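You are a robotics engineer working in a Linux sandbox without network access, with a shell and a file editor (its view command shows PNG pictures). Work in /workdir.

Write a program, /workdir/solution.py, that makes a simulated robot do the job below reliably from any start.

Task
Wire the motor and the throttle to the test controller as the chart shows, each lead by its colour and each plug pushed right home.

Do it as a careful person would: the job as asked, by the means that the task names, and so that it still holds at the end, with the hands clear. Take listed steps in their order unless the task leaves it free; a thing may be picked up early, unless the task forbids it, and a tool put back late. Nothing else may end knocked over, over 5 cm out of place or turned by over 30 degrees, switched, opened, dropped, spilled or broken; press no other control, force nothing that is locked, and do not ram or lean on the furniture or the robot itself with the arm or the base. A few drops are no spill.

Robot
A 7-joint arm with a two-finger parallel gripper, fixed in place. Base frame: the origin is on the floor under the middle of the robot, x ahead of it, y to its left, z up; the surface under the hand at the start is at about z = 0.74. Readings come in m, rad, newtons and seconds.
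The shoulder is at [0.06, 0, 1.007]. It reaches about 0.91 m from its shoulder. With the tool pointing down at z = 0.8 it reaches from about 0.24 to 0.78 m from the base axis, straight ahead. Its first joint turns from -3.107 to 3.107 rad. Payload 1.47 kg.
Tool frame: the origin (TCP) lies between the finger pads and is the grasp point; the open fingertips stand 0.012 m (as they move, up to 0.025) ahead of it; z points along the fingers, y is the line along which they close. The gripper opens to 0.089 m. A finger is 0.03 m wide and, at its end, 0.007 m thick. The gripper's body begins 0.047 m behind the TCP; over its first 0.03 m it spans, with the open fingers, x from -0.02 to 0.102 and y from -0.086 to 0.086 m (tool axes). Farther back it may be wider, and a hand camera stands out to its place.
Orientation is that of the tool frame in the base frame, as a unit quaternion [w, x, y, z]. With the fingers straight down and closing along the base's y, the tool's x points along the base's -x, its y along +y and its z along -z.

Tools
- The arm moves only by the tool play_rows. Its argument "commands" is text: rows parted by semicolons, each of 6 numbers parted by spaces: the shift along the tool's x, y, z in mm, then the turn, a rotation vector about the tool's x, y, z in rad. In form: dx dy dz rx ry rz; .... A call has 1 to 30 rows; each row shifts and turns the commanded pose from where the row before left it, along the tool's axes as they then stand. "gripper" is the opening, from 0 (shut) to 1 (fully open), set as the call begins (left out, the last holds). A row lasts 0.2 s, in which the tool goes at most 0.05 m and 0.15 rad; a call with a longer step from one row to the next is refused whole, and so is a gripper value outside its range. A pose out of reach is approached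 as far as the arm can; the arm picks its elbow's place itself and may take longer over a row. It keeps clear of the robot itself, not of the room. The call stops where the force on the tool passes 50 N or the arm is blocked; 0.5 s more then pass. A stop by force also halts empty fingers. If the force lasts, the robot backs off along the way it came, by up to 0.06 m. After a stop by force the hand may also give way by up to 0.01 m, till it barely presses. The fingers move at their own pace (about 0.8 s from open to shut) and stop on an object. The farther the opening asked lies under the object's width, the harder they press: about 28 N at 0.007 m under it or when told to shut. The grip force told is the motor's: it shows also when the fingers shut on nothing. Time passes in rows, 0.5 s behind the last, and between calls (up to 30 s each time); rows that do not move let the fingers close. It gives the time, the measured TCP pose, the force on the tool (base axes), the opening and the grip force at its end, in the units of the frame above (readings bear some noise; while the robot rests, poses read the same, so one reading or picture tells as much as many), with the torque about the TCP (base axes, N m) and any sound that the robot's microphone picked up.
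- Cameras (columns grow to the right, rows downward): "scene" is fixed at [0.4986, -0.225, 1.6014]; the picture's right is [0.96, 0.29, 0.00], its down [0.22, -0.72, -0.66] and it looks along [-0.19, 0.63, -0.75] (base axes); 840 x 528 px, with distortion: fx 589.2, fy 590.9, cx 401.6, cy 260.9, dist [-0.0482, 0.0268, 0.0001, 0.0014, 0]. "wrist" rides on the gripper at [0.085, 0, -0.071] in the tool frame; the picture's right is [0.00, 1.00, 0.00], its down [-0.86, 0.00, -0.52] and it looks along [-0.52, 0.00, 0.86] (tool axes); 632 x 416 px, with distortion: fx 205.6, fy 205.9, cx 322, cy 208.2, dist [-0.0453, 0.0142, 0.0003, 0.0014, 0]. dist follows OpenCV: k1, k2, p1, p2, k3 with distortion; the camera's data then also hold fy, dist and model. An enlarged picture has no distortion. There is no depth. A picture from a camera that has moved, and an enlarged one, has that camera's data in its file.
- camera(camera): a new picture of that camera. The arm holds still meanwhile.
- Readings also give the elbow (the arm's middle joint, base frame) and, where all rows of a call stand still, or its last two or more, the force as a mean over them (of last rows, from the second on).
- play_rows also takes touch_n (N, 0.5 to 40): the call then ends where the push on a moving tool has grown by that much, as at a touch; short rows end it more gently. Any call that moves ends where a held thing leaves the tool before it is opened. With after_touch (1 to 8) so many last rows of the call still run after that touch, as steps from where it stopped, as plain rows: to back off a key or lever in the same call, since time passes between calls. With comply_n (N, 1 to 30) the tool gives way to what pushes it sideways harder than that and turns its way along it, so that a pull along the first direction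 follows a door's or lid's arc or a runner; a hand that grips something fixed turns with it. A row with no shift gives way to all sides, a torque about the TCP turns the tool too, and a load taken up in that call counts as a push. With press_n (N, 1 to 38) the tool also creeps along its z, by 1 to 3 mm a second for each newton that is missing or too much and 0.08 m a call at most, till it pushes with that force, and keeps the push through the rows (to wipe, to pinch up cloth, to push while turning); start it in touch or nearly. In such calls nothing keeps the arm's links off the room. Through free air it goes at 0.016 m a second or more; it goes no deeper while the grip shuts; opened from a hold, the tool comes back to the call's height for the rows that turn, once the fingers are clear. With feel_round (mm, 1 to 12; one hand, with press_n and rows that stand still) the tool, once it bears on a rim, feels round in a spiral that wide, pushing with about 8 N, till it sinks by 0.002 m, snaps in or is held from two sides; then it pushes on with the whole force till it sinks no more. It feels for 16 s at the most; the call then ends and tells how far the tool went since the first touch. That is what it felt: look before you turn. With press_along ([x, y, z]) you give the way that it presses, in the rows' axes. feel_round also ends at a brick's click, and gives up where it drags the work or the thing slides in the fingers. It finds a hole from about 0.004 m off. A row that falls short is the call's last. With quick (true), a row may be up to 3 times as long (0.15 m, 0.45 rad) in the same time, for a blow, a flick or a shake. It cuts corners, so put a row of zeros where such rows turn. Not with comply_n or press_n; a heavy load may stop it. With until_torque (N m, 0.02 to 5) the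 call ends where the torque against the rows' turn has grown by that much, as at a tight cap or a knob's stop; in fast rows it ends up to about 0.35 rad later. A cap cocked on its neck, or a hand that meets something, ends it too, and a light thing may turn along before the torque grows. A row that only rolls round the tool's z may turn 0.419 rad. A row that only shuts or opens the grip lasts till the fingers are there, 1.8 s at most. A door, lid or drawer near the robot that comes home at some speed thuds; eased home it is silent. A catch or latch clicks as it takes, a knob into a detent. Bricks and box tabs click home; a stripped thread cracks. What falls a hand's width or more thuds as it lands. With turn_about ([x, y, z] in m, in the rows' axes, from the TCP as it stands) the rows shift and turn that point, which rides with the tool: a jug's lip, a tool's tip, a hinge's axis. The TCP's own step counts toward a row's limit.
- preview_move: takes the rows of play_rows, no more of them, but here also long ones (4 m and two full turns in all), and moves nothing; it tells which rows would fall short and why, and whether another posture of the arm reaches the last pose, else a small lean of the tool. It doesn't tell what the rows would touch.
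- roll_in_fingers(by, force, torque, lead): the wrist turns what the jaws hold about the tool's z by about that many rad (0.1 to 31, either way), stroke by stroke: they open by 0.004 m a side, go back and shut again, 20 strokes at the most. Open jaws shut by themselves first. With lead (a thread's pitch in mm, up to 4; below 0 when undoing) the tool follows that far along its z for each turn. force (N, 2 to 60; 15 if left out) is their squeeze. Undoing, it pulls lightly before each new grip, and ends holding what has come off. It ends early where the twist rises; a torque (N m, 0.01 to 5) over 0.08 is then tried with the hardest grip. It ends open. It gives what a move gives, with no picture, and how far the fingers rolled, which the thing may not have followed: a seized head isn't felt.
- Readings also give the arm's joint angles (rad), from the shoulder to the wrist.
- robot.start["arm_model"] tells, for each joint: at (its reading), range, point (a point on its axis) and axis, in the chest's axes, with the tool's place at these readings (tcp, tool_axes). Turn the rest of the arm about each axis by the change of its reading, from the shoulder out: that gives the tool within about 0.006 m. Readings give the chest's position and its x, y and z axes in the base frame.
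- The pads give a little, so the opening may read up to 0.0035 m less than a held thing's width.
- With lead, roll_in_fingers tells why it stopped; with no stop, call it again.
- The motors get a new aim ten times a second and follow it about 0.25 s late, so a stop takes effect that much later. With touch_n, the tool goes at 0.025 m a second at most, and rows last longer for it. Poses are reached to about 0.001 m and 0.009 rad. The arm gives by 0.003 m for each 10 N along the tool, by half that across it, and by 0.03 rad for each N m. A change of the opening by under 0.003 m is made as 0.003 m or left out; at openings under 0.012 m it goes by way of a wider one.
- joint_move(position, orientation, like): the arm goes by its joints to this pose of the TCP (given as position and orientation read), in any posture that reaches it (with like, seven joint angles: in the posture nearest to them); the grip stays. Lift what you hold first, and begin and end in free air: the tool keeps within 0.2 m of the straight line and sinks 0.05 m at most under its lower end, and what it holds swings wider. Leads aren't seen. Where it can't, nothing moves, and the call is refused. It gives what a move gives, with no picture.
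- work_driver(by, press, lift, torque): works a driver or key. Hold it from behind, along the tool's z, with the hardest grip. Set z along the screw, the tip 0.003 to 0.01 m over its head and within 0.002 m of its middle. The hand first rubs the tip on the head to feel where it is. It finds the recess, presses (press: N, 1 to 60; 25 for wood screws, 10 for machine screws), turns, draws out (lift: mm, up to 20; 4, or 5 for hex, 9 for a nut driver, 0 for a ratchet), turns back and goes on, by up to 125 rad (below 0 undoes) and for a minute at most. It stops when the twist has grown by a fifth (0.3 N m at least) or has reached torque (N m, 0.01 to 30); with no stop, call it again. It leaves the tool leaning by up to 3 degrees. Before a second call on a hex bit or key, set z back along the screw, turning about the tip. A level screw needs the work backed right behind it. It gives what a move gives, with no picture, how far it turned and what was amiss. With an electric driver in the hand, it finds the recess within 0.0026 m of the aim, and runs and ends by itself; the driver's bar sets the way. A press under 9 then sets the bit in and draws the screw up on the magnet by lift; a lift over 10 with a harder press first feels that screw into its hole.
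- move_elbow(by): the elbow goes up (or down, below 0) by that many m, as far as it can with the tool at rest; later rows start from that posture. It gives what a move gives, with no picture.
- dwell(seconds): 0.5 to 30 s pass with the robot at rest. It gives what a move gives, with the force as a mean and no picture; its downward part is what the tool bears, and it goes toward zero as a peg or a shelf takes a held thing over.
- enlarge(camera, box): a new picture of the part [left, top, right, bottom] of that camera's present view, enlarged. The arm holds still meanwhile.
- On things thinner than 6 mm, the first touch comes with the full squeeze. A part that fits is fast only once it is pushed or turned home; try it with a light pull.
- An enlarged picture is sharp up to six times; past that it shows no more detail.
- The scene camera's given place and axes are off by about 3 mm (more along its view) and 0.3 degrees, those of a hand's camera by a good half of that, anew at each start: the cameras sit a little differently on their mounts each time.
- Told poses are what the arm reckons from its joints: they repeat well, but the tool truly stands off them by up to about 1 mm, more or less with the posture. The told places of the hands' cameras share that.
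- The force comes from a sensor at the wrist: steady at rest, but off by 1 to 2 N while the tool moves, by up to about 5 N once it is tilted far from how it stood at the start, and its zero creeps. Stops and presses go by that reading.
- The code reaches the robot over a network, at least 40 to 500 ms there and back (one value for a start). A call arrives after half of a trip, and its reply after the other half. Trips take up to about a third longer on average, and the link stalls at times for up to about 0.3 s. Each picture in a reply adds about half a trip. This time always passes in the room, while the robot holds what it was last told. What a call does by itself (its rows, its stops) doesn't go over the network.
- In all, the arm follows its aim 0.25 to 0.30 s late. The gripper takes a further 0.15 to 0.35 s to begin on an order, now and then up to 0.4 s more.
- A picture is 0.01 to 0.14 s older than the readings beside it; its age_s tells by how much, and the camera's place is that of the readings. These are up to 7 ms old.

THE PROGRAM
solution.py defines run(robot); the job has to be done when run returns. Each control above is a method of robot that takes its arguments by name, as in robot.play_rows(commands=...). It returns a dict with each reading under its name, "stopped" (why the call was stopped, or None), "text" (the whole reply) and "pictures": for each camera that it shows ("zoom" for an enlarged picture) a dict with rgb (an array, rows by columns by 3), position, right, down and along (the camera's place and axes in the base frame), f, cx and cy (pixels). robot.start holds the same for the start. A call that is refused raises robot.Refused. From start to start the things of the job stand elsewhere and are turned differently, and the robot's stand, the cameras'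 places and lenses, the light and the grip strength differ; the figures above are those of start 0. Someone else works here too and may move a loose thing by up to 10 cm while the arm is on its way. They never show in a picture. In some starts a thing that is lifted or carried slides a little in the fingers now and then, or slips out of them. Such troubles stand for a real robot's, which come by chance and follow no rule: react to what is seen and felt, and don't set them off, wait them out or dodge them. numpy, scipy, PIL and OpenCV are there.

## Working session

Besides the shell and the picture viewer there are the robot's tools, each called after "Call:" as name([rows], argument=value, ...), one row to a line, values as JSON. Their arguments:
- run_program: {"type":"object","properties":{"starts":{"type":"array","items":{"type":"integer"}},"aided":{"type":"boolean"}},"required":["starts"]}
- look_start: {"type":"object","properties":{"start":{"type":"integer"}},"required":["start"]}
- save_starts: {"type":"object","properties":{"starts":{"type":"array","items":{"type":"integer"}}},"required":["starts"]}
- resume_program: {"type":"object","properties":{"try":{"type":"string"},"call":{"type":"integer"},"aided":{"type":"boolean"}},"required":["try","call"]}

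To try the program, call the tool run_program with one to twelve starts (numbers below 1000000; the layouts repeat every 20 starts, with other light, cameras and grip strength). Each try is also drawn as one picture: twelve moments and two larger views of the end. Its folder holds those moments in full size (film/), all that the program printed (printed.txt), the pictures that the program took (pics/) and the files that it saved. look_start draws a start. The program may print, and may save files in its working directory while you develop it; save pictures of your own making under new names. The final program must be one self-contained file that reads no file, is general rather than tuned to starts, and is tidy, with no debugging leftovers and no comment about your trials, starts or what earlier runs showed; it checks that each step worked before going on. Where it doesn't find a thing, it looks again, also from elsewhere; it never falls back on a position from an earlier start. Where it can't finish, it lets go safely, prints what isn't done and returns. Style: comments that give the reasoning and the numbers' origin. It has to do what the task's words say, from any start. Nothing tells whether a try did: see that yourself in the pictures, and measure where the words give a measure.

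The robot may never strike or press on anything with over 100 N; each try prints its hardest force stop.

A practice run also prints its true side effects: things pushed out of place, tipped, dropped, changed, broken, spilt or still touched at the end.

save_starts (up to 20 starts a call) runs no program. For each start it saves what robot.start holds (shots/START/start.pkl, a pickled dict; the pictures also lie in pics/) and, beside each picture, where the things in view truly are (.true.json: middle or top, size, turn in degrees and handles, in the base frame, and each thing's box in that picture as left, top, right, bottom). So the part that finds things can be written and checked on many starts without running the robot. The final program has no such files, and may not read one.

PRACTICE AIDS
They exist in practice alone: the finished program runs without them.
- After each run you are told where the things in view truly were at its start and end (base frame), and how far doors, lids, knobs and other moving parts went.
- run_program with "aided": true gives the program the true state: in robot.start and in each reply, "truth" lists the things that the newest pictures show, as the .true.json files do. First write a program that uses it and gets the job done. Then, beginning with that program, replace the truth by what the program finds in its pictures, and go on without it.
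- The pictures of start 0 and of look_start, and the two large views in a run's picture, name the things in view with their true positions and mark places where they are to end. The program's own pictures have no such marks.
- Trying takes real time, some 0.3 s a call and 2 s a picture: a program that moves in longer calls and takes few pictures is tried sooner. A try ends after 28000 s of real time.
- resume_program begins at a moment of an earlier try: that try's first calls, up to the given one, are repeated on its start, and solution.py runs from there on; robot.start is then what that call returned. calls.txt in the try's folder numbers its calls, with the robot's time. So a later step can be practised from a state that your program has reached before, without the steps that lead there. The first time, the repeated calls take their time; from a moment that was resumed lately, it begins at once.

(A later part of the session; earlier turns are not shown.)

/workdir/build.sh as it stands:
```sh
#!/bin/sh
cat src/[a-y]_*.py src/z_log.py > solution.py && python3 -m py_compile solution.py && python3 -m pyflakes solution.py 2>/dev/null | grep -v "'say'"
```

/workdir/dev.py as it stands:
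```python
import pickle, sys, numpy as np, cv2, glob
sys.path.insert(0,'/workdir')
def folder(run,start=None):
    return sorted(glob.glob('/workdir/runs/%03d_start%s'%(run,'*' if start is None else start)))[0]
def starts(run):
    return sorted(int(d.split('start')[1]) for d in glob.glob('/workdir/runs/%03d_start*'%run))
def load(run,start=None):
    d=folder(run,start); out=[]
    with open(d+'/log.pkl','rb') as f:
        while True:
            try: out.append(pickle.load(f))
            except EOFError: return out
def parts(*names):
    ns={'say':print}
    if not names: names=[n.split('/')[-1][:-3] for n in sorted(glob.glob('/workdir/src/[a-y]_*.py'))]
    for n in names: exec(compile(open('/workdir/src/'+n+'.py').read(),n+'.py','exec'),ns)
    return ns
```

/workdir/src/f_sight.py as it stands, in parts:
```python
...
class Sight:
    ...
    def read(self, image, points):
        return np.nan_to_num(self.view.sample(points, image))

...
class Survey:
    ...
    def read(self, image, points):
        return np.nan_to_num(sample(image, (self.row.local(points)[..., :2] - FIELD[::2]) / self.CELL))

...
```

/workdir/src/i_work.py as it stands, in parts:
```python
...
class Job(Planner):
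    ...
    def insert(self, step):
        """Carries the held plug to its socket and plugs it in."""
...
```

```bash
cd /workdir && ./build.sh; cat tmp/c2.py
```

```text
import sys,os; sys.path.insert(0,'.')
from dev import *
ns=parts(); rec=[]; ns['say']=lambda *a:rec.append(a); globals().update({k:v for k,v in ns.items() if k!='say'})
S={}
for d in glob.glob('shots/*'):
    if os.path.exists(d+'/start.pkl'): S[int(d.split('/')[1])]=pickle.load(open(d+'/start.pkl','rb'))
for d in glob.glob('runs/01[14]_start*')+glob.glob('runs/01[5-9]_start*')+glob.glob('runs/02*_start*'):
    S[int(d.split('start')[1])]=pickle.load(open(d+'/log.pkl','rb'))[2]
cache='tmp/rough.pkl'; R=pickle.load(open(cache,'rb')) if os.path.exists(cache) else {}
for k,s in sorted(S.items()):
    if k not in R:
        R[k]=[(sc,None if r is None else (r.origin,r.yaw)) for sc,r in (find_row(View(p)) for p in s['pictures'].values())]
pickle.dump(R,open(cache,'wb'))
rows={}
for lay in range(20):
    c=[r for k in R if k%20==lay for sc,r in R[k] if sc>5.5]
    rows[lay]=Row(np.median([r[0] for r in c],0),np.median([r[1] for r in c]))
bad=[];none=[];wrong=[];unread=[];H=[]
for k,s in sorted(S.items()):
    sc,r=max(R[k],key=lambda x:x[0])
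    if sc<=4.5: none.append(k)
    elif np.linalg.norm(r[0]-rows[k%20].origin)>0.025 or abs(r[1]-rows[k%20].yaw)>0.06: bad.append((k,round(sc,1),round(np.linalg.norm(r[0]-rows[k%20].origin),3)))
    rec.clear(); w=read_chart(View(s['pictures']['scene']),rows[k%20],float(sys.argv[1]))
    if w is None: unread.append((k,list(rec)))
    elif (w['yellow'],w['green'],w['blue'])!=(('U','A'),('V','C'),('W','B')): wrong.append(k)
    else: H.append(rec[-1][1])
print(len(S),'row none',none,'row bad',bad); print('chart wrong',wrong,'unread',unread); H=np.array(H); print(H.min(0),H.max(0),abs(H[:,0]-H[:,1]).max())
```

Call:
save_starts(starts=[400,401,402,403,404,405,406,407,408,409,410,411,412,413,414,415,416,417,418,419])

```text
shots/400: start.pkl, pics/000_scene.true.json, pics/000_wrist.true.json
shots/401: start.pkl, pics/000_scene.true.json, pics/000_wrist.true.json
shots/402: start.pkl, pics/000_scene.true.json, pics/000_wrist.true.json
shots/403: start.pkl, pics/000_scene.true.json, pics/000_wrist.true.json
shots/404: start.pkl, pics/000_scene.true.json, pics/000_wrist.true.json
shots/405: start.pkl, pics/000_scene.true.json, pics/000_wrist.true.json
shots/406: start.pkl, pics/000_scene.true.json, pics/000_wrist.true.json
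shots/407: start.pkl, pics/000_scene.true.json, pics/000_wrist.true.json
shots/408: start.pkl, pics/000_scene.true.json, pics/000_wrist.true.json
shots/409: start.pkl, pics/000_scene.true.json, pics/000_wrist.true.json
shots/410: start.pkl, pics/000_scene.true.json, pics/000_wrist.true.json
shots/411: start.pkl, pics/000_scene.true.json, pics/000_wrist.true.json
shots/412: start.pkl, pics/000_scene.true.json, pics/000_wrist.true.json
shots/413: start.pkl, pics/000_scene.true.json, pics/000_wrist.true.json
shots/414: start.pkl, pics/000_scene.true.json, pics/000_wrist.true.json
shots/415: start.pkl, pics/000_scene.true.json, pics/000_wrist.true.json
shots/416: start.pkl, pics/000_scene.true.json, pics/000_wrist.true.json
shots/417: start.pkl, pics/000_scene.true.json, pics/000_wrist.true.json
shots/418: start.pkl, pics/000_scene.true.json, pics/000_wrist.true.json
shots/419: start.pkl, pics/000_scene.true.json, pics/000_wrist.true.json
```

Call:
save_starts(starts=[420,421,422,423,424,425,426,427,428,429,430,431,432,433,434,435,436,437,438,439])

```text
shots/420: start.pkl, pics/000_scene.true.json, pics/000_wrist.true.json
shots/421: start.pkl, pics/000_scene.true.json, pics/000_wrist.true.json
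shots/422: start.pkl, pics/000_scene.true.json, pics/000_wrist.true.json
shots/423: start.pkl, pics/000_scene.true.json, pics/000_wrist.true.json
shots/424: start.pkl, pics/000_scene.true.json, pics/000_wrist.true.json
shots/425: start.pkl, pics/000_scene.true.json, pics/000_wrist.true.json
shots/426: start.pkl, pics/000_scene.true.json, pics/000_wrist.true.json
shots/427: start.pkl, pics/000_scene.true.json, pics/000_wrist.true.json
shots/428: start.pkl, pics/000_scene.true.json, pics/000_wrist.true.json
shots/429: start.pkl, pics/000_scene.true.json, pics/000_wrist.true.json
shots/430: start.pkl, pics/000_scene.true.json, pics/000_wrist.true.json
shots/431: start.pkl, pics/000_scene.true.json, pics/000_wrist.true.json
shots/432: start.pkl, pics/000_scene.true.json, pics/000_wrist.true.json
shots/433: start.pkl, pics/000_scene.true.json, pics/000_wrist.true.json
shots/434: start.pkl, pics/000_scene.true.json, pics/000_wrist.true.json
shots/435: start.pkl, pics/000_scene.true.json, pics/000_wrist.true.json
shots/436: start.pkl, pics/000_scene.true.json, pics/000_wrist.true.json
shots/437: start.pkl, pics/000_scene.true.json, pics/000_wrist.true.json
shots/438: start.pkl, pics/000_scene.true.json, pics/000_wrist.true.json
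shots/439: start.pkl, pics/000_scene.true.json, pics/000_wrist.true.json
```

Call:
save_starts(starts=[440,441,442,443,444,445,446,447,448,449,450,451,452,453,454,455,456,457,458,459])

```text
shots/440: start.pkl, pics/000_scene.true.json, pics/000_wrist.true.json
shots/441: start.pkl, pics/000_scene.true.json, pics/000_wrist.true.json
shots/442: start.pkl, pics/000_scene.true.json, pics/000_wrist.true.json
shots/443: start.pkl, pics/000_scene.true.json, pics/000_wrist.true.json
shots/444: start.pkl, pics/000_scene.true.json, pics/000_wrist.true.json
shots/445: start.pkl, pics/000_scene.true.json, pics/000_wrist.true.json
shots/446: start.pkl, pics/000_scene.true.json, pics/000_wrist.true.json
shots/447: start.pkl, pics/000_scene.true.json, pics/000_wrist.true.json
shots/448: start.pkl, pics/000_scene.true.json, pics/000_wrist.true.json
shots/449: start.pkl, pics/000_scene.true.json, pics/000_wrist.true.json
shots/450: start.pkl, pics/000_scene.true.json, pics/000_wrist.true.json
shots/451: start.pkl, pics/000_scene.true.json, pics/000_wrist.true.json
shots/452: start.pkl, pics/000_scene.true.json, pics/000_wrist.true.json
shots/453: start.pkl, pics/000_scene.true.json, pics/000_wrist.true.json
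shots/454: start.pkl, pics/000_scene.true.json, pics/000_wrist.true.json
shots/455: start.pkl, pics/000_scene.true.json, pics/000_wrist.true.json
shots/456: start.pkl, pics/000_scene.true.json, pics/000_wrist.true.json
shots/457: start.pkl, pics/000_scene.true.json, pics/000_wrist.true.json
shots/458: start.pkl, pics/000_scene.true.json, pics/000_wrist.true.json
shots/459: start.pkl, pics/000_scene.true.json, pics/000_wrist.true.json
```

Call:
save_starts(starts=[460,461,462,463,464,465,466,467,468,469,470,471,472,473,474,475,476,477,478,479])

```text
shots/460: start.pkl, pics/000_scene.true.json, pics/000_wrist.true.json
shots/461: start.pkl, pics/000_scene.true.json, pics/000_wrist.true.json
shots/462: start.pkl, pics/000_scene.true.json, pics/000_wrist.true.json
shots/463: start.pkl, pics/000_scene.true.json, pics/000_wrist.true.json
shots/464: start.pkl, pics/000_scene.true.json, pics/000_wrist.true.json
shots/465: start.pkl, pics/000_scene.true.json, pics/000_wrist.true.json
shots/466: start.pkl, pics/000_scene.true.json, pics/000_wrist.true.json
shots/467: start.pkl, pics/000_scene.true.json, pics/000_wrist.true.json
shots/468: start.pkl, pics/000_scene.true.json, pics/000_wrist.true.json
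shots/469: start.pkl, pics/000_scene.true.json, pics/000_wrist.true.json
shots/470: start.pkl, pics/000_scene.true.json, pics/000_wrist.true.json
shots/471: start.pkl, pics/000_scene.true.json, pics/000_wrist.true.json
shots/472: start.pkl, pics/000_scene.true.json, pics/000_wrist.true.json
shots/473: start.pkl, pics/000_scene.true.json, pics/000_wrist.true.json
shots/474: start.pkl, pics/000_scene.true.json, pics/000_wrist.true.json
shots/475: start.pkl, pics/000_scene.true.json, pics/000_wrist.true.json
shots/476: start.pkl, pics/000_scene.true.json, pics/000_wrist.true.json
shots/477: start.pkl, pics/000_scene.true.json, pics/000_wrist.true.json
shots/478: start.pkl, pics/000_scene.true.json, pics/000_wrist.true.json
shots/479: start.pkl, pics/000_scene.true.json, pics/000_wrist.true.json
```

```bash
cd /workdir; cat > tmp/c3.py <<'EOF'
import sys,re; sys.path.insert(0,'.')
from dev import *
ns=parts(); ns['say']=lambda *a:None
truth={}
for d in sorted(glob.glob('runs/019_*')+glob.glob('runs/023_*')+glob.glob('runs/027_*')):
    m=re.search(r'> row \S+ \[(.*?)\] (\S+)',open(d+'/out.txt').read())
    if m: truth[int(d.split('start')[1])%20]=(np.array(m.group(1).split(),float),float(m.group(2)))
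S={}
for d in glob.glob('shots/*/start.pkl'): S[int(d.split('/')[1])]=d
for r in (11,14,19,23,27,28,29):
    for d in glob.glob('runs/%03d_*/log.pkl'%r): S[int(d.split('start')[1].split('/')[0])]=d
unread=[];wrong=[];false=[];second=[]
for k in sorted(S):
    s=pickle.load(open(S[k],'rb')); s=s[2] if isinstance(s,tuple) else s
    o,y=truth[k%20]; row=ns['Row'](o,np.radians(y)); v=ns['View'](s['pictures']['scene'])
    w=ns['read_chart'](v,row,0.45)
    if not w: second.append(k); w=ns['read_chart'](v,row,0.3)
    if not w: unread.append(k)
    elif (w['yellow'],w['green'],w['blue'])!=(('U','A'),('V','C'),('W','B')): wrong.append(k)
    if k>=300:
        for name in ('scene','wrist'):
            sc,r=ns['find_row'](ns['View'](s['pictures'][name]))
            if sc>3.5 and (np.linalg.norm(r.origin-o)>0.06 or abs(np.degrees(r.yaw)-y)>5): false.append((k,name,round(sc,1),round(np.linalg.norm(r.origin-o),3)))
print(len(S),'second',second,'unread',unread,'wrong',wrong,'false rows',false)
EOF
time python3 tmp/c3.py
```

```text
241 second [150, 209, 217, 400, 414, 418] unread [209] wrong [] false rows [(432, 'wrist', np.float64(3.9), np.float64(0.205)), (466, 'wrist', np.float64(4.0), np.float64(0.092)), (474, 'scene', np.float64(3.9), np.float64(0.085))]
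real	0m24.516s
user	0m22.379s
sys	0m1.668s
```

```bash
cd /workdir; cat final.sh; ./final.sh; wc solution.py; grep -n "say(" solution.py | head; ls
```

```text
#!/bin/sh
# final.sh : the tidy file, without logger and say-lines
cat src/[a-y]_*.py | grep -vE '^ *say\(' > solution.py && python3 -m py_compile solution.py && python3 -m pyflakes solution.py; awk 'length>120{print FILENAME": "FNR": "length}' solution.py
 1807 11848 93827 solution.py
__pycache__
base.py
build.sh
dev.py
final.sh
lib.py
mkresume.py
mont.py
order.sh
pic.py
pics
replay.py
runs
shots
show.sh
solution.py
src
start0
sub.py
tmp
python3.13: No module named pyflakes
```

```bash
cd /workdir; sed -n 1,520p solution.py
```

```text
"""Wires the motor and the throttle to the test controller as the chart shows.

The program finds the row of sockets, measures it closely with the wrist camera and reads the chart. Then, plug by
plug, it looks the bench over, takes the plug that is best taken next, measures how it sits in the fingers, pushes it
home under force control and checks in a picture that it sits flush. A plug that can't be taken as it lies is first
drawn into the open by its cord. Lengths are in metres, forces in newtons. The sizes of the boxes, the plugs and the
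fingers were measured in the cameras' pictures; where things stand is found anew each time.
"""
import collections
import functools
import itertools

import cv2
import numpy as np
from scipy import ndimage
from scipy.optimize import least_squares
from scipy.spatial import cKDTree
from scipy.spatial.transform import Rotation

rad = np.radians
UP = np.array([0.0, 0.0, 1.0])
BENCH_Z = 0.74

# The sockets' places along the boxes' fronts, from left to right, and their height over the bench.
SOCKETS = {"U": -0.233, "V": -0.189, "W": -0.145, "motor HALL": -0.101, "A": -0.030, "B": 0.014,
           "C": 0.058, "HALL": 0.102, "SPEED": 0.146, "OUT": 0.233}
SOCKET_H = 0.040
# From the robot's data: where its shoulder is, and how wide its gripper opens.
SHOULDER = np.array([0.06, 0.0, 1.007])
OPEN = 0.089


# ---- Geometry, pictures and the arm ----

def turn(vector):
    return Rotation.from_rotvec(vector).as_matrix()


def turn_vector(matrix):
    return Rotation.from_matrix(matrix).as_rotvec()


def heading(yaw):
    return np.array([np.cos(yaw), np.sin(yaw), 0.0])


def wrap(angle):
    return (angle + np.pi) % (2 * np.pi) - np.pi


class View:
    """One picture with its camera model."""

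    def __init__(self, picture):
        self.rgb = np.asarray(picture["rgb"])
        self.at = np.array(picture["position"], float)
        u, _, vt = np.linalg.svd(np.column_stack([picture["right"], picture["down"], picture["along"]]))
        self.axes = u @ vt
        self.f = np.array([picture["f"], picture.get("fy", picture["f"])], float)
        self.centre = np.array([picture["cx"], picture["cy"]], float)
        self.dist = np.array(picture.get("dist", np.zeros(5)), float)
        self.size = np.array(self.rgb.shape[1::-1])

    def pixels(self, points):
        q = (np.asarray(points, float) - self.at) @ self.axes
        depth = np.maximum(q[..., 2], 1e-4)
        x, y = q[..., 0] / depth, q[..., 1] / depth
        k1, k2, p1, p2, k3 = self.dist
        r2 = np.minimum(x * x + y * y, 6.0)
        gain = 1 + r2 * (k1 + r2 * (k2 + r2 * k3))
        return np.stack([x * gain + 2 * p1 * x * y + p2 * (r2 + 2 * x * x),
                         y * gain + p1 * (r2 + 2 * y * y) + 2 * p2 * x * y], -1) * self.f + self.centre

    def rays(self, pixels):
        matrix = np.array([[self.f[0], 0, self.centre[0]], [0, self.f[1], self.centre[1]], [0, 0, 1]])
        flat = cv2.undistortPointsIter(np.asarray(pixels, float).reshape(-1, 1, 2), matrix, self.dist,
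                                       None, None, (3, 30, 1e-9)).reshape(-1, 2)
        return np.c_[flat, np.ones(len(flat))] @ self.axes.T

    def on_plane(self, pixels, point, normal=UP):
        rays = self.rays(pixels)
        return self.at + rays * (((point - self.at) @ normal) / (rays @ normal))[:, None]

    def sample(self, points, image):
        return sample(image, self.pixels(points))


def sample(image, pixels):
    """Bilinear values of a float image at an array of pixels; NaN outside."""
    grid = np.asarray(pixels, np.float32)
    flat = grid.reshape(-1, grid.shape[-2], 2) if grid.ndim > 1 else grid.reshape(1, 1, 2)
    values = cv2.remap(image, flat, None, cv2.INTER_LINEAR, borderValue=(np.nan,) * 4)
    return values.reshape(grid.shape[:-1] + image.shape[2:])


class Row:
    """Frame of the three boxes: s to the right along their fronts, n into them, h up from the bench."""

    def __init__(self, origin, yaw):
        self.origin, self.yaw = np.array(origin, float), yaw
        self.normal = heading(yaw)
        self.axes = np.column_stack([np.cross(self.normal, UP), self.normal, UP])

    def base(self, local):
        return self.origin + np.asarray(local, float) @ self.axes.T

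    def local(self, points):
        return (np.asarray(points, float) - self.origin) @ self.axes

    def socket(self, name):
        return self.base([SOCKETS[name], 0.0, SOCKET_H])


def dark_spots(view):
    """Pixels that are darker than a whole ring round them, at three ring sizes."""
    light = np.log(view.rgb.astype(np.float32).mean(2) + 12)
    depth = np.zeros_like(light)
    for size in (5, 9, 15):
        disc = cv2.getStructuringElement(cv2.MORPH_ELLIPSE, (size, size))
        ring = disc - cv2.erode(disc, np.ones((3, 3), np.uint8), borderValue=0)
        smooth = cv2.GaussianBlur(light, (0, 0), size / 8)
        depth = np.maximum(depth, cv2.erode(smooth, ring) - smooth)
    v, u = np.nonzero((depth == cv2.dilate(depth, np.ones((7, 7)))) & (depth > 0.15))
    return np.c_[u, v].astype(float), light


def find_row(view):
    """(number of holes seen, Row) for the best match of the socket pattern, or (0, None)."""
    spots, light = dark_spots(view)
    if len(spots) < 5:
        return 0, None
    points = view.on_plane(spots, UP * (BENCH_Z + SOCKET_H))
    reach = np.hypot(points[:, 0], points[:, 1])
    keep = (view.rays(spots)[:, 2] < -0.05) & (reach > 0.3) & (reach < 1.1)
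    spots, points = spots[keep], points[keep]
    if len(spots) < 5:
        return 0, None
    along = np.array(list(SOCKETS.values()))
    apart = np.linalg.norm(points[:, None] - points[None], axis=2)
    guesses = []
    for i in range(len(along)):
        for j in range(i + 3, len(along)):
            span = along[j] - along[i]
            a, b = np.nonzero(abs(apart - span) < 0.004 + 0.025 * span)
            step = (points[b] - points[a]) / span
            middle = points[a] - step * along[i]
            normal = np.cross(UP, step)
            faces_us = (np.sum(normal * middle, 1) > 0.25) & (np.sum(normal * (middle - view.at), 1) > 0)
            guesses.append(np.c_[middle, step][faces_us])
    guesses = np.vstack(guesses)
    if not len(guesses):
        return 0, None
    holes = guesses[:, None, :3] + along[None, :, None] * guesses[:, None, 3:]
    miss = cKDTree(spots).query(view.pixels(holes))[0]
    best = (0, None)
    for k in np.argsort(-(miss < 2.2).sum(1))[:60]:
        # The labels form the same pattern, but only the holes have plain panel all the way below them.
        below = np.array([view.sample(holes[k] - UP * drop, light) for drop in np.arange(0.01, 0.031, 0.005)])
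        # A dark line breaks up into spots, too, but it leaves no panel between them.
        beside = np.array([view.sample(holes[k] + guesses[k, 3:] * aside, light) for aside in (-0.016, 0.016)])
        plain = (np.ptp(below, axis=0) < 0.25) & (beside.min(0) > below.min(0) - 0.3)
        good = (miss[k] < 2.2) & plain & (below.min(0) - view.sample(holes[k], light) > 0.2)
        score = good.sum() - 0.05 * miss[k][good].sum()
        if score > best[0]:
            best = (score, Row(guesses[k, :3] - UP * SOCKET_H, np.arctan2(guesses[k, 3], -guesses[k, 4])))
    return best


class Pose:
    """A pose of the hand: the TCP, the way that its camera side faces, and how far the fingers lean that way."""

    def __init__(self, at, yaw, lean):
        self.at, self.lean = np.array(at, float), lean
        # The last joint stands mid-range when the camera faces away from the shoulder, so yaw is unwrapped from there.
        outward = np.arctan2(self.at[1] - SHOULDER[1], self.at[0] - SHOULDER[0])
        self.twist = wrap(yaw - outward)
        self.yaw = outward + self.twist
        x = heading(yaw) * np.cos(lean) + UP * np.sin(lean)
        z = heading(yaw) * np.sin(lean) - UP * np.cos(lean)
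        self.axes = np.column_stack([x, np.cross(z, x), z])

    @classmethod
    def of(cls, at, axes):
        ahead = np.cross(UP, axes[:, 1])
        return cls(at, np.arctan2(ahead[1], ahead[0]), np.arctan2(axes[2, 0], axes[:, 0] @ ahead))

    def shifted(self, by):
        return Pose(self.at + by, self.yaw, self.lean)

    def raised_to(self, height):
        return self.shifted(UP * max(0.0, BENCH_Z + height - self.at[2]))

    def toward(self, goal, step=0.035):
        """The poses on the way, one for each row."""
        spin = np.hypot(goal.yaw - self.yaw, goal.lean - self.lean)
        count = int(np.ceil(max(1e-6, np.linalg.norm(goal.at - self.at) / step, spin / 0.13)))
        return [Pose(self.at + t * (goal.at - self.at), self.yaw + t * (goal.yaw - self.yaw),
                     self.lean + t * (goal.lean - self.lean)) for t in np.arange(1, count + 1) / count]


class Arm:
    """Moves in the base frame. Each move is reckoned from the measured pose, so errors don't add up."""

    def __init__(self, robot):
        self.robot, self.sounds = robot, ""
        self.note(robot.start)
        self.lens = View(robot.start["pictures"]["wrist"])
        # The wrist camera's axes and told place in the tool frame, and how far it truly sits off that place.
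        self.mount = self.axes.T @ self.lens.axes
        self.eye = (self.lens.at - self.at) @ self.axes
        self.eye_error = np.zeros(3)

    def note(self, reply):
        self.at = np.array(reply["position"], float)
        w, x, y, z = reply["orientation"]
        self.axes = Rotation.from_quat([x, y, z, w]).as_matrix()
        self.pose = Pose.of(self.at, self.axes)
        self.force = np.array(reply["wrist_force"], float)
        self.width = reply["grip_width"]
        self.sounds += str(reply.get("heard", ""))
        return reply.get("stopped")

    def play(self, rows, **options):
        """Plays the rows; returns why they were stopped, or None."""
        for first in range(0, len(rows), 30):
            text = "; ".join(" ".join("%.5f" % v for v in row) for row in rows[first:first + 30])
            stopped = self.note(self.robot.play_rows(commands=text, **options))
            if stopped:
                return stopped
        return None

    def go(self, *goals, step=0.035, **options):
        """Straight from pose to pose, with a still row at each corner so that it isn't cut."""
        rows, last, at, axes = [], self.pose, self.at, self.axes
        for goal in goals:
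            if goal is not goals[-1] and len(last.toward(goal, 0.001)) == 1 and abs(goal.yaw - last.yaw) < 0.01:
                continue
            for pose in last.toward(goal, step):
                rows.append(np.r_[(pose.at - at) @ axes * 1000, turn_vector(axes.T @ pose.axes)])
                at, axes = pose.at, pose.axes
            rows.append(np.zeros(6))
            last = goal
        stopped = self.play(rows, **options)
        # In a long move the elbow drifts aside, where the robot's own body may block it; on top it is free again.
        if stopped and "robot's body" in stopped:
            self.note(self.robot.move_elbow(by=0.3))
        return stopped

    def swing(self, goal):
        """Goes by the joints, in free air, and ends with the elbow on top.

        High up, the first and third joints stand nearly in line, and straight moves wind them up against each other.
        """
        x, y, z, w = Rotation.from_matrix(goal.axes).as_quat()
        like = [goal.yaw - goal.twist, 0.3, 0.0, 1.6, 0.0, 1.0, -goal.twist]
        try:
            return self.note(self.robot.joint_move(position=goal.at.tolist(), orientation=[w, x, y, z], like=like))
        except self.robot.Refused:
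            return self.go(goal)

    def settle(self, goal):
        """A move ends up to 1 mm off; going again from the measured pose takes that out."""
        for _ in range(2):
            if np.linalg.norm(self.at - goal.at) < 0.0005 or self.go(goal):
                break

    def shift(self, by, **options):
        return self.go(self.pose.shifted(by), **options)

    def rest(self, count=1, **options):
        return self.play([np.zeros(6)] * count, **options)

    def grip(self, width):
        self.rest(gripper=width / OPEN)

    def camera_pose(self, at, yaw, lean):
        """The pose that brings the wrist camera to a point."""
        return Pose(at - Pose(at, yaw, lean).axes @ self.eye, yaw, lean)

    def picture(self, camera, lens, point, zoom):
        """A new picture, enlarged round a point of the room if one is given."""
        if point is None:
            return View(self.robot.camera(camera=camera)["pictures"][camera])
        half = lens.size / zoom / 2
        middle = np.clip(lens.pixels(point), half, lens.size - half)
        box = [int(round(v)) for v in np.r_[middle - half, middle + half]]
        return View(self.robot.enlarge(camera=camera, box=box)["pictures"]["zoom"])

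    def look(self, point=None, zoom=1.0):
        """A picture from the wrist camera, with that camera's true place."""
        self.lens.at, self.lens.axes = self.at + self.axes @ (self.eye + self.eye_error), self.axes @ self.mount
        view = self.picture("wrist", self.lens, point, zoom)
        view.at = view.at + self.axes @ self.eye_error
        return view

    def scene(self, point=None, zoom=1.0):
        return self.picture("scene", View(self.robot.start["pictures"]["scene"]), point, zoom)


# ---- Measuring a plug, the fingers and the sockets in a picture ----

# Plug frame: origin in the middle of the body, x toward the pin, z up as it sits in its socket.
# Half the body's size, the length of the black boot behind it, and each pin's length and half width.
BODY = np.array([0.015, 0.0075, 0.007])
CHAMFER = 0.002
BOOT = 0.008
PIN = {"yellow": 0.010, "green": 0.010, "blue": 0.010, "white": 0.013, "red": 0.014}
PIN_HALF = {"yellow": 0.0027, "green": 0.0027, "blue": 0.0027, "white": 0.006, "red": 0.00175}
# Each lead's colour as a multiple of the bench's grey.
TINT = {"yellow": (1.88, 1.66, 0.55), "green": (0.50, 1.38, 0.65), "blue": (0.55, 0.93, 1.60),
        "red": (1.75, 0.50, 0.45)}


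def pieces(a, b):
    """A line cut into pieces of about 4 mm."""
    cuts = np.linspace(a, b, 1 + max(1, round(np.linalg.norm(b - a) / 0.004)))
    return np.stack([cuts[:-1], cuts[1:]], 1)


def body_edges(half=BODY, chamfer=CHAMFER):
    """The chamfered body's edges cut into short pieces: their ends, and the two faces that meet there."""
    signs = np.array(np.meshgrid([-1, 1], [-1, 1], [-1, 1])).reshape(3, -1).T
    corners = np.vstack([signs * (half - chamfer * (1 - axis)) for axis in np.eye(3)])
    normals = [n for n in np.array(np.meshgrid([-1, 0, 1], [-1, 0, 1], [-1, 0, 1])).reshape(3, -1).T if n.any()]
    faces = [set(np.nonzero(corners @ n > (corners @ n).max() - 1e-9)[0]) for n in normals]
    ends, meeting = [], []
    for i, first in enumerate(faces):
        for j, second in enumerate(faces[:i]):
            if len(first & second) == 2:
                for piece in pieces(*corners[sorted(first & second)]):
                    ends.append(piece)
                    meeting.append([normals[i] / np.linalg.norm(normals[i]), normals[j] / np.linalg.norm(normals[j])])
    return np.array(ends), np.array(meeting)


EDGE_ENDS, EDGE_FACES = body_edges()


def ramp(value, low, high):
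    return np.clip((value - low) / (high - low), 0, 1).astype(np.float32)


def colour_maps(ratio, low, high):
    """For an image divided by the bench's grey: how much each pixel belongs to each coloured lead.

    A pixel of the right hue counts from `low` to `high` times the lead's full saturation.
    """
    level = ratio.mean(-1)
    chroma = ratio - level[..., None]
    size = np.linalg.norm(chroma, axis=-1) + 1e-6
    maps = {}
    for name, tint in TINT.items():
        hue = np.array(tint) / np.mean(tint) - 1
        vivid = ramp(size / np.maximum(level, 0.55) / np.linalg.norm(hue), low, high)
        maps[name] = vivid * ramp(chroma @ (hue / np.linalg.norm(hue)) / size, 0.86, 0.92)
    return maps


class Plug:
    """A plug's colour and pose (in the base frame, or in the tool frame while it is held)."""

    def __init__(self, colour, at, axes):
        self.colour, self.at, self.axes = colour, np.array(at, float), np.array(axes, float)
        self.support, self.filled, self.under = 0.0, 0.0, None

    @classmethod
    def lying(cls, colour, at, yaw):
        return cls(colour, at, turn(UP * yaw))

    @property
    def yaw(self):
        return np.arctan2(self.axes[1, 0], self.axes[0, 0])

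    @property
    def tail(self):
        """Where the cord leaves the boot."""
        return self.points([-BODY[0] - BOOT, 0, 0])

    def points(self, local):
        return self.at + np.asarray(local, float) @ self.axes.T

    def overlaps(self, other):
        """Two finds that share their body or their boot can't be two plugs."""
        ends = [[0, 0, 0], [-BODY[0] - BOOT / 2, 0, 0]]
        return (np.linalg.norm(self.points(ends) - other.points(ends), axis=1) < [0.014, 0.007]).any()

    def moved(self, change):
        """Shifted along, and turned about, its own axes."""
        return Plug(self.colour, self.points(change[:3]), self.axes @ turn(change[3:]))

    def seen_from(self, at, axes):
        return Plug(self.colour, (self.at - at) @ axes, axes.T @ self.axes)

    def carried_by(self, at, axes):
        return Plug(self.colour, at + axes @ self.at, axes @ self.axes)

    def edges(self, eye, with_pin):
        """Visible edge pieces in the plug frame, and which of them form the body's outline."""
        eye = (eye - self.at) @ self.axes
        middles = EDGE_ENDS.mean(1)
        sight = (eye - middles) / np.linalg.norm(eye - middles, axis=1, keepdims=True)
        facing = np.einsum("efk,ek->ef", EDGE_FACES, sight) > 0.06
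        shown = facing.any(1)
        if not with_pin:
            return EDGE_ENDS[shown], ~facing[shown].all(1)
        # Seen from above, the pin hides the middle of the body's lower front edge.
        radius, tip = PIN_HALF[self.colour], BODY[0] + PIN[self.colour]
        shown &= (middles[:, 0] < 0.012) | (middles[:, 2] > 0.004) | (abs(middles[:, 1]) > radius)
        # A pin tapers by 1 mm over its last 2 mm; the blade is 8 mm thick, and the boot is 8 mm across.
        top = 0.004 if self.colour == "white" else 0.0
        lines = [[[0.017, y, top], [tip - 0.002, y, top]] for y in (-radius, radius)]
        lines += [[[-0.0185, y, 0], [-BODY[0] - BOOT, y, 0]] for y in (-0.004, 0.004)]
        lines += [[[-BODY[0] - BOOT, y, 0.0039] for y in (-0.001, 0.001)]]
        if self.colour == "white":
            lines += [[[x, y, z] for y in (-0.005, 0.005)] for x, z in ((tip - 0.002, top), (tip, top - 0.001))]
        extra = np.vstack([pieces(*np.array(line)) for line in lines])
        return np.vstack([EDGE_ENDS[shown], extra]), np.r_[~facing[shown].all(1), np.zeros(len(extra), bool)]


def across(ends):
    """Unit normals of pixel segments."""
    along = ends[..., 1, :] - ends[..., 0, :]
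    return along[..., ::-1] * [1, -1] / (np.linalg.norm(along, axis=-1, keepdims=True) + 1e-9)


def edge_profiles(image, ends, normals, offsets):
    """Image values across pixel segments, averaged along each: (segment, offset[, channel])."""
    on_line = ends[:, :1] + np.linspace(0.15, 0.85, 9)[:, None] * (ends[:, 1:] - ends[:, :1])
    return sample(image, on_line[:, :, None] + offsets[:, None] * normals[:, None, None]).mean(1)


def peaks(strength, offsets):
    """Place (to a fraction of a step) and height of each row's maximum; height 0 if it lies at an end."""
    strength = np.nan_to_num(strength)
    best = strength.argmax(1)
    inner = np.clip(best, 1, len(offsets) - 2)
    a, b, c = (strength[np.arange(len(best)), inner + k] for k in (-1, 0, 1))
    fraction = np.clip(0.5 * (a - c) / np.minimum(a - 2 * b + c, -1e-9), -1, 1)
    return offsets[inner] + fraction * (offsets[1] - offsets[0]), np.where(best == inner, b, 0)


def edge_image(view):
    return cv2.GaussianBlur(np.log(view.rgb.astype(np.float32) + 30), (0, 0), 0.8)


def pixels_per_metre(view, point):
    return view.f[0] / ((point - view.at) @ view.axes[:, 2])


def search_plug(view, guess, own, turns, shifts, with_pin):
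    """The few best of all given turns and shifts: edges on steps in the picture, own colour inside the outline."""
    scale = pixels_per_metre(view, guess.at)
    image = edge_image(view)
    du, dv = (cv2.Sobel(image, cv2.CV_32F, k, 1 - k) / 8 for k in (1, 0))
    angles = np.arange(8) * np.pi / 8
    slopes = [np.linalg.norm(du * np.cos(a) + dv * np.sin(a), axis=2) for a in angles]
    creases = []
    for k in range(8):
        step = np.maximum(slopes[k] - slopes[k - 4], 0)
        step = cv2.dilate(step / (step + 0.012), np.ones((3, 3)))
        creases.append(cv2.GaussianBlur(step, (0, 0), 0.00012 * scale))
    creases = np.array(creases)

    def read(maps, pixels, *index):
        u, v = np.moveaxis(np.clip(np.rint(pixels).astype(int), 0, view.size - 1), -1, 0)
        return maps[index + (v, u)]

    found = []
    for spin in turns:
        plug = guess.moved(np.r_[0, 0, 0, spin])
        local, outline = plug.edges(view.at, with_pin)
        ends = view.pixels(plug.points(local))
        normals = across(ends)
        normals *= np.sign(np.sum(normals * (ends.mean(1) - view.pixels(plug.at)), 1))[:, None]
        length = np.linalg.norm(ends[:, 1] - ends[:, 0], axis=1)
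        kind = np.rint(np.arctan2(normals[:, 1], normals[:, 0]) / angles[1]).astype(int) % 8
        middle = view.pixels(plug.points(local.mean(1)) + shifts[:, None])
        side = normals[outline] * 0.0006 * scale
        enclosed = read(own, middle[:, outline] - side) - read(own, middle[:, outline] + side)
        score = read(creases, middle, kind) @ length / length.sum()
        score += 0.4 * enclosed @ length[outline] / length[outline].sum()
        found.append((score.max(), Plug(plug.colour, plug.at + shifts[score.argmax()], plug.axes)))
    return [plug for _, plug in sorted(found, key=lambda pair: -pair[0])[:4]]


def refine_plug(view, plug, spread, with_pin):
    """Pull the model's edges onto the picture's. `spread` is how far each of the six freedoms may stray."""
    image, scale = edge_image(view), pixels_per_metre(view, plug.at)
    change, spread = np.zeros(6), np.array(spread, float)
    for reach in (0.0010, 0.0008, 0.0006, 0.0005, 0.0004):
        now = plug.moved(change)
        local = now.edges(view.at, with_pin)[0]
        ends = view.pixels(now.points(local))
        normals, offsets = across(ends), np.linspace(-1, 1, 21) * max(reach * scale, 2.0)
        slope = np.gradient(edge_profiles(image, ends, normals, offsets), offsets, axis=1)
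        shift, height = peaks(np.linalg.norm(slope, axis=2), offsets)
        length = np.minimum(np.linalg.norm(ends[:, 1] - ends[:, 0], axis=1) / scale / 0.004, 1)
        weight = np.sqrt(length) * height / (height + 0.03)
        target = ends.mean(1) + shift[:, None] * normals
        noise = max(0.00008 * scale, 0.4)

        def misses(trial):
            return np.sum((view.pixels(plug.moved(trial).points(local.mean(1))) - target) * normals, 1) / noise

        for _ in range(4):
            miss = misses(change)
            slopes = np.column_stack([(misses(change + 0.01 * unit) - miss) / 0.01 for unit in np.diag(spread)])
            trust = weight ** 2 / (1 + (miss * 0.0004 / reach / 1.5) ** 2)
            system = slopes.T @ (slopes * trust[:, None]) + np.eye(6)
            change = change - spread * np.linalg.solve(system, slopes.T @ (trust * miss) + change / spread)
    result = plug.moved(change)
    result.support = np.sum(length * (abs(misses(change)) < 2) * (height > 0.008)) / length.sum()
    return result


def own_colour(view, colour, grey):
    """How much each pixel has one lead's colour; `grey` is the bench's colour in this light."""
    ratio = cv2.GaussianBlur(view.rgb.astype(np.float32), (0, 0), 1.0) / grey
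    if colour != "white":
        return colour_maps(ratio, 0.17, 0.5)[colour]
```

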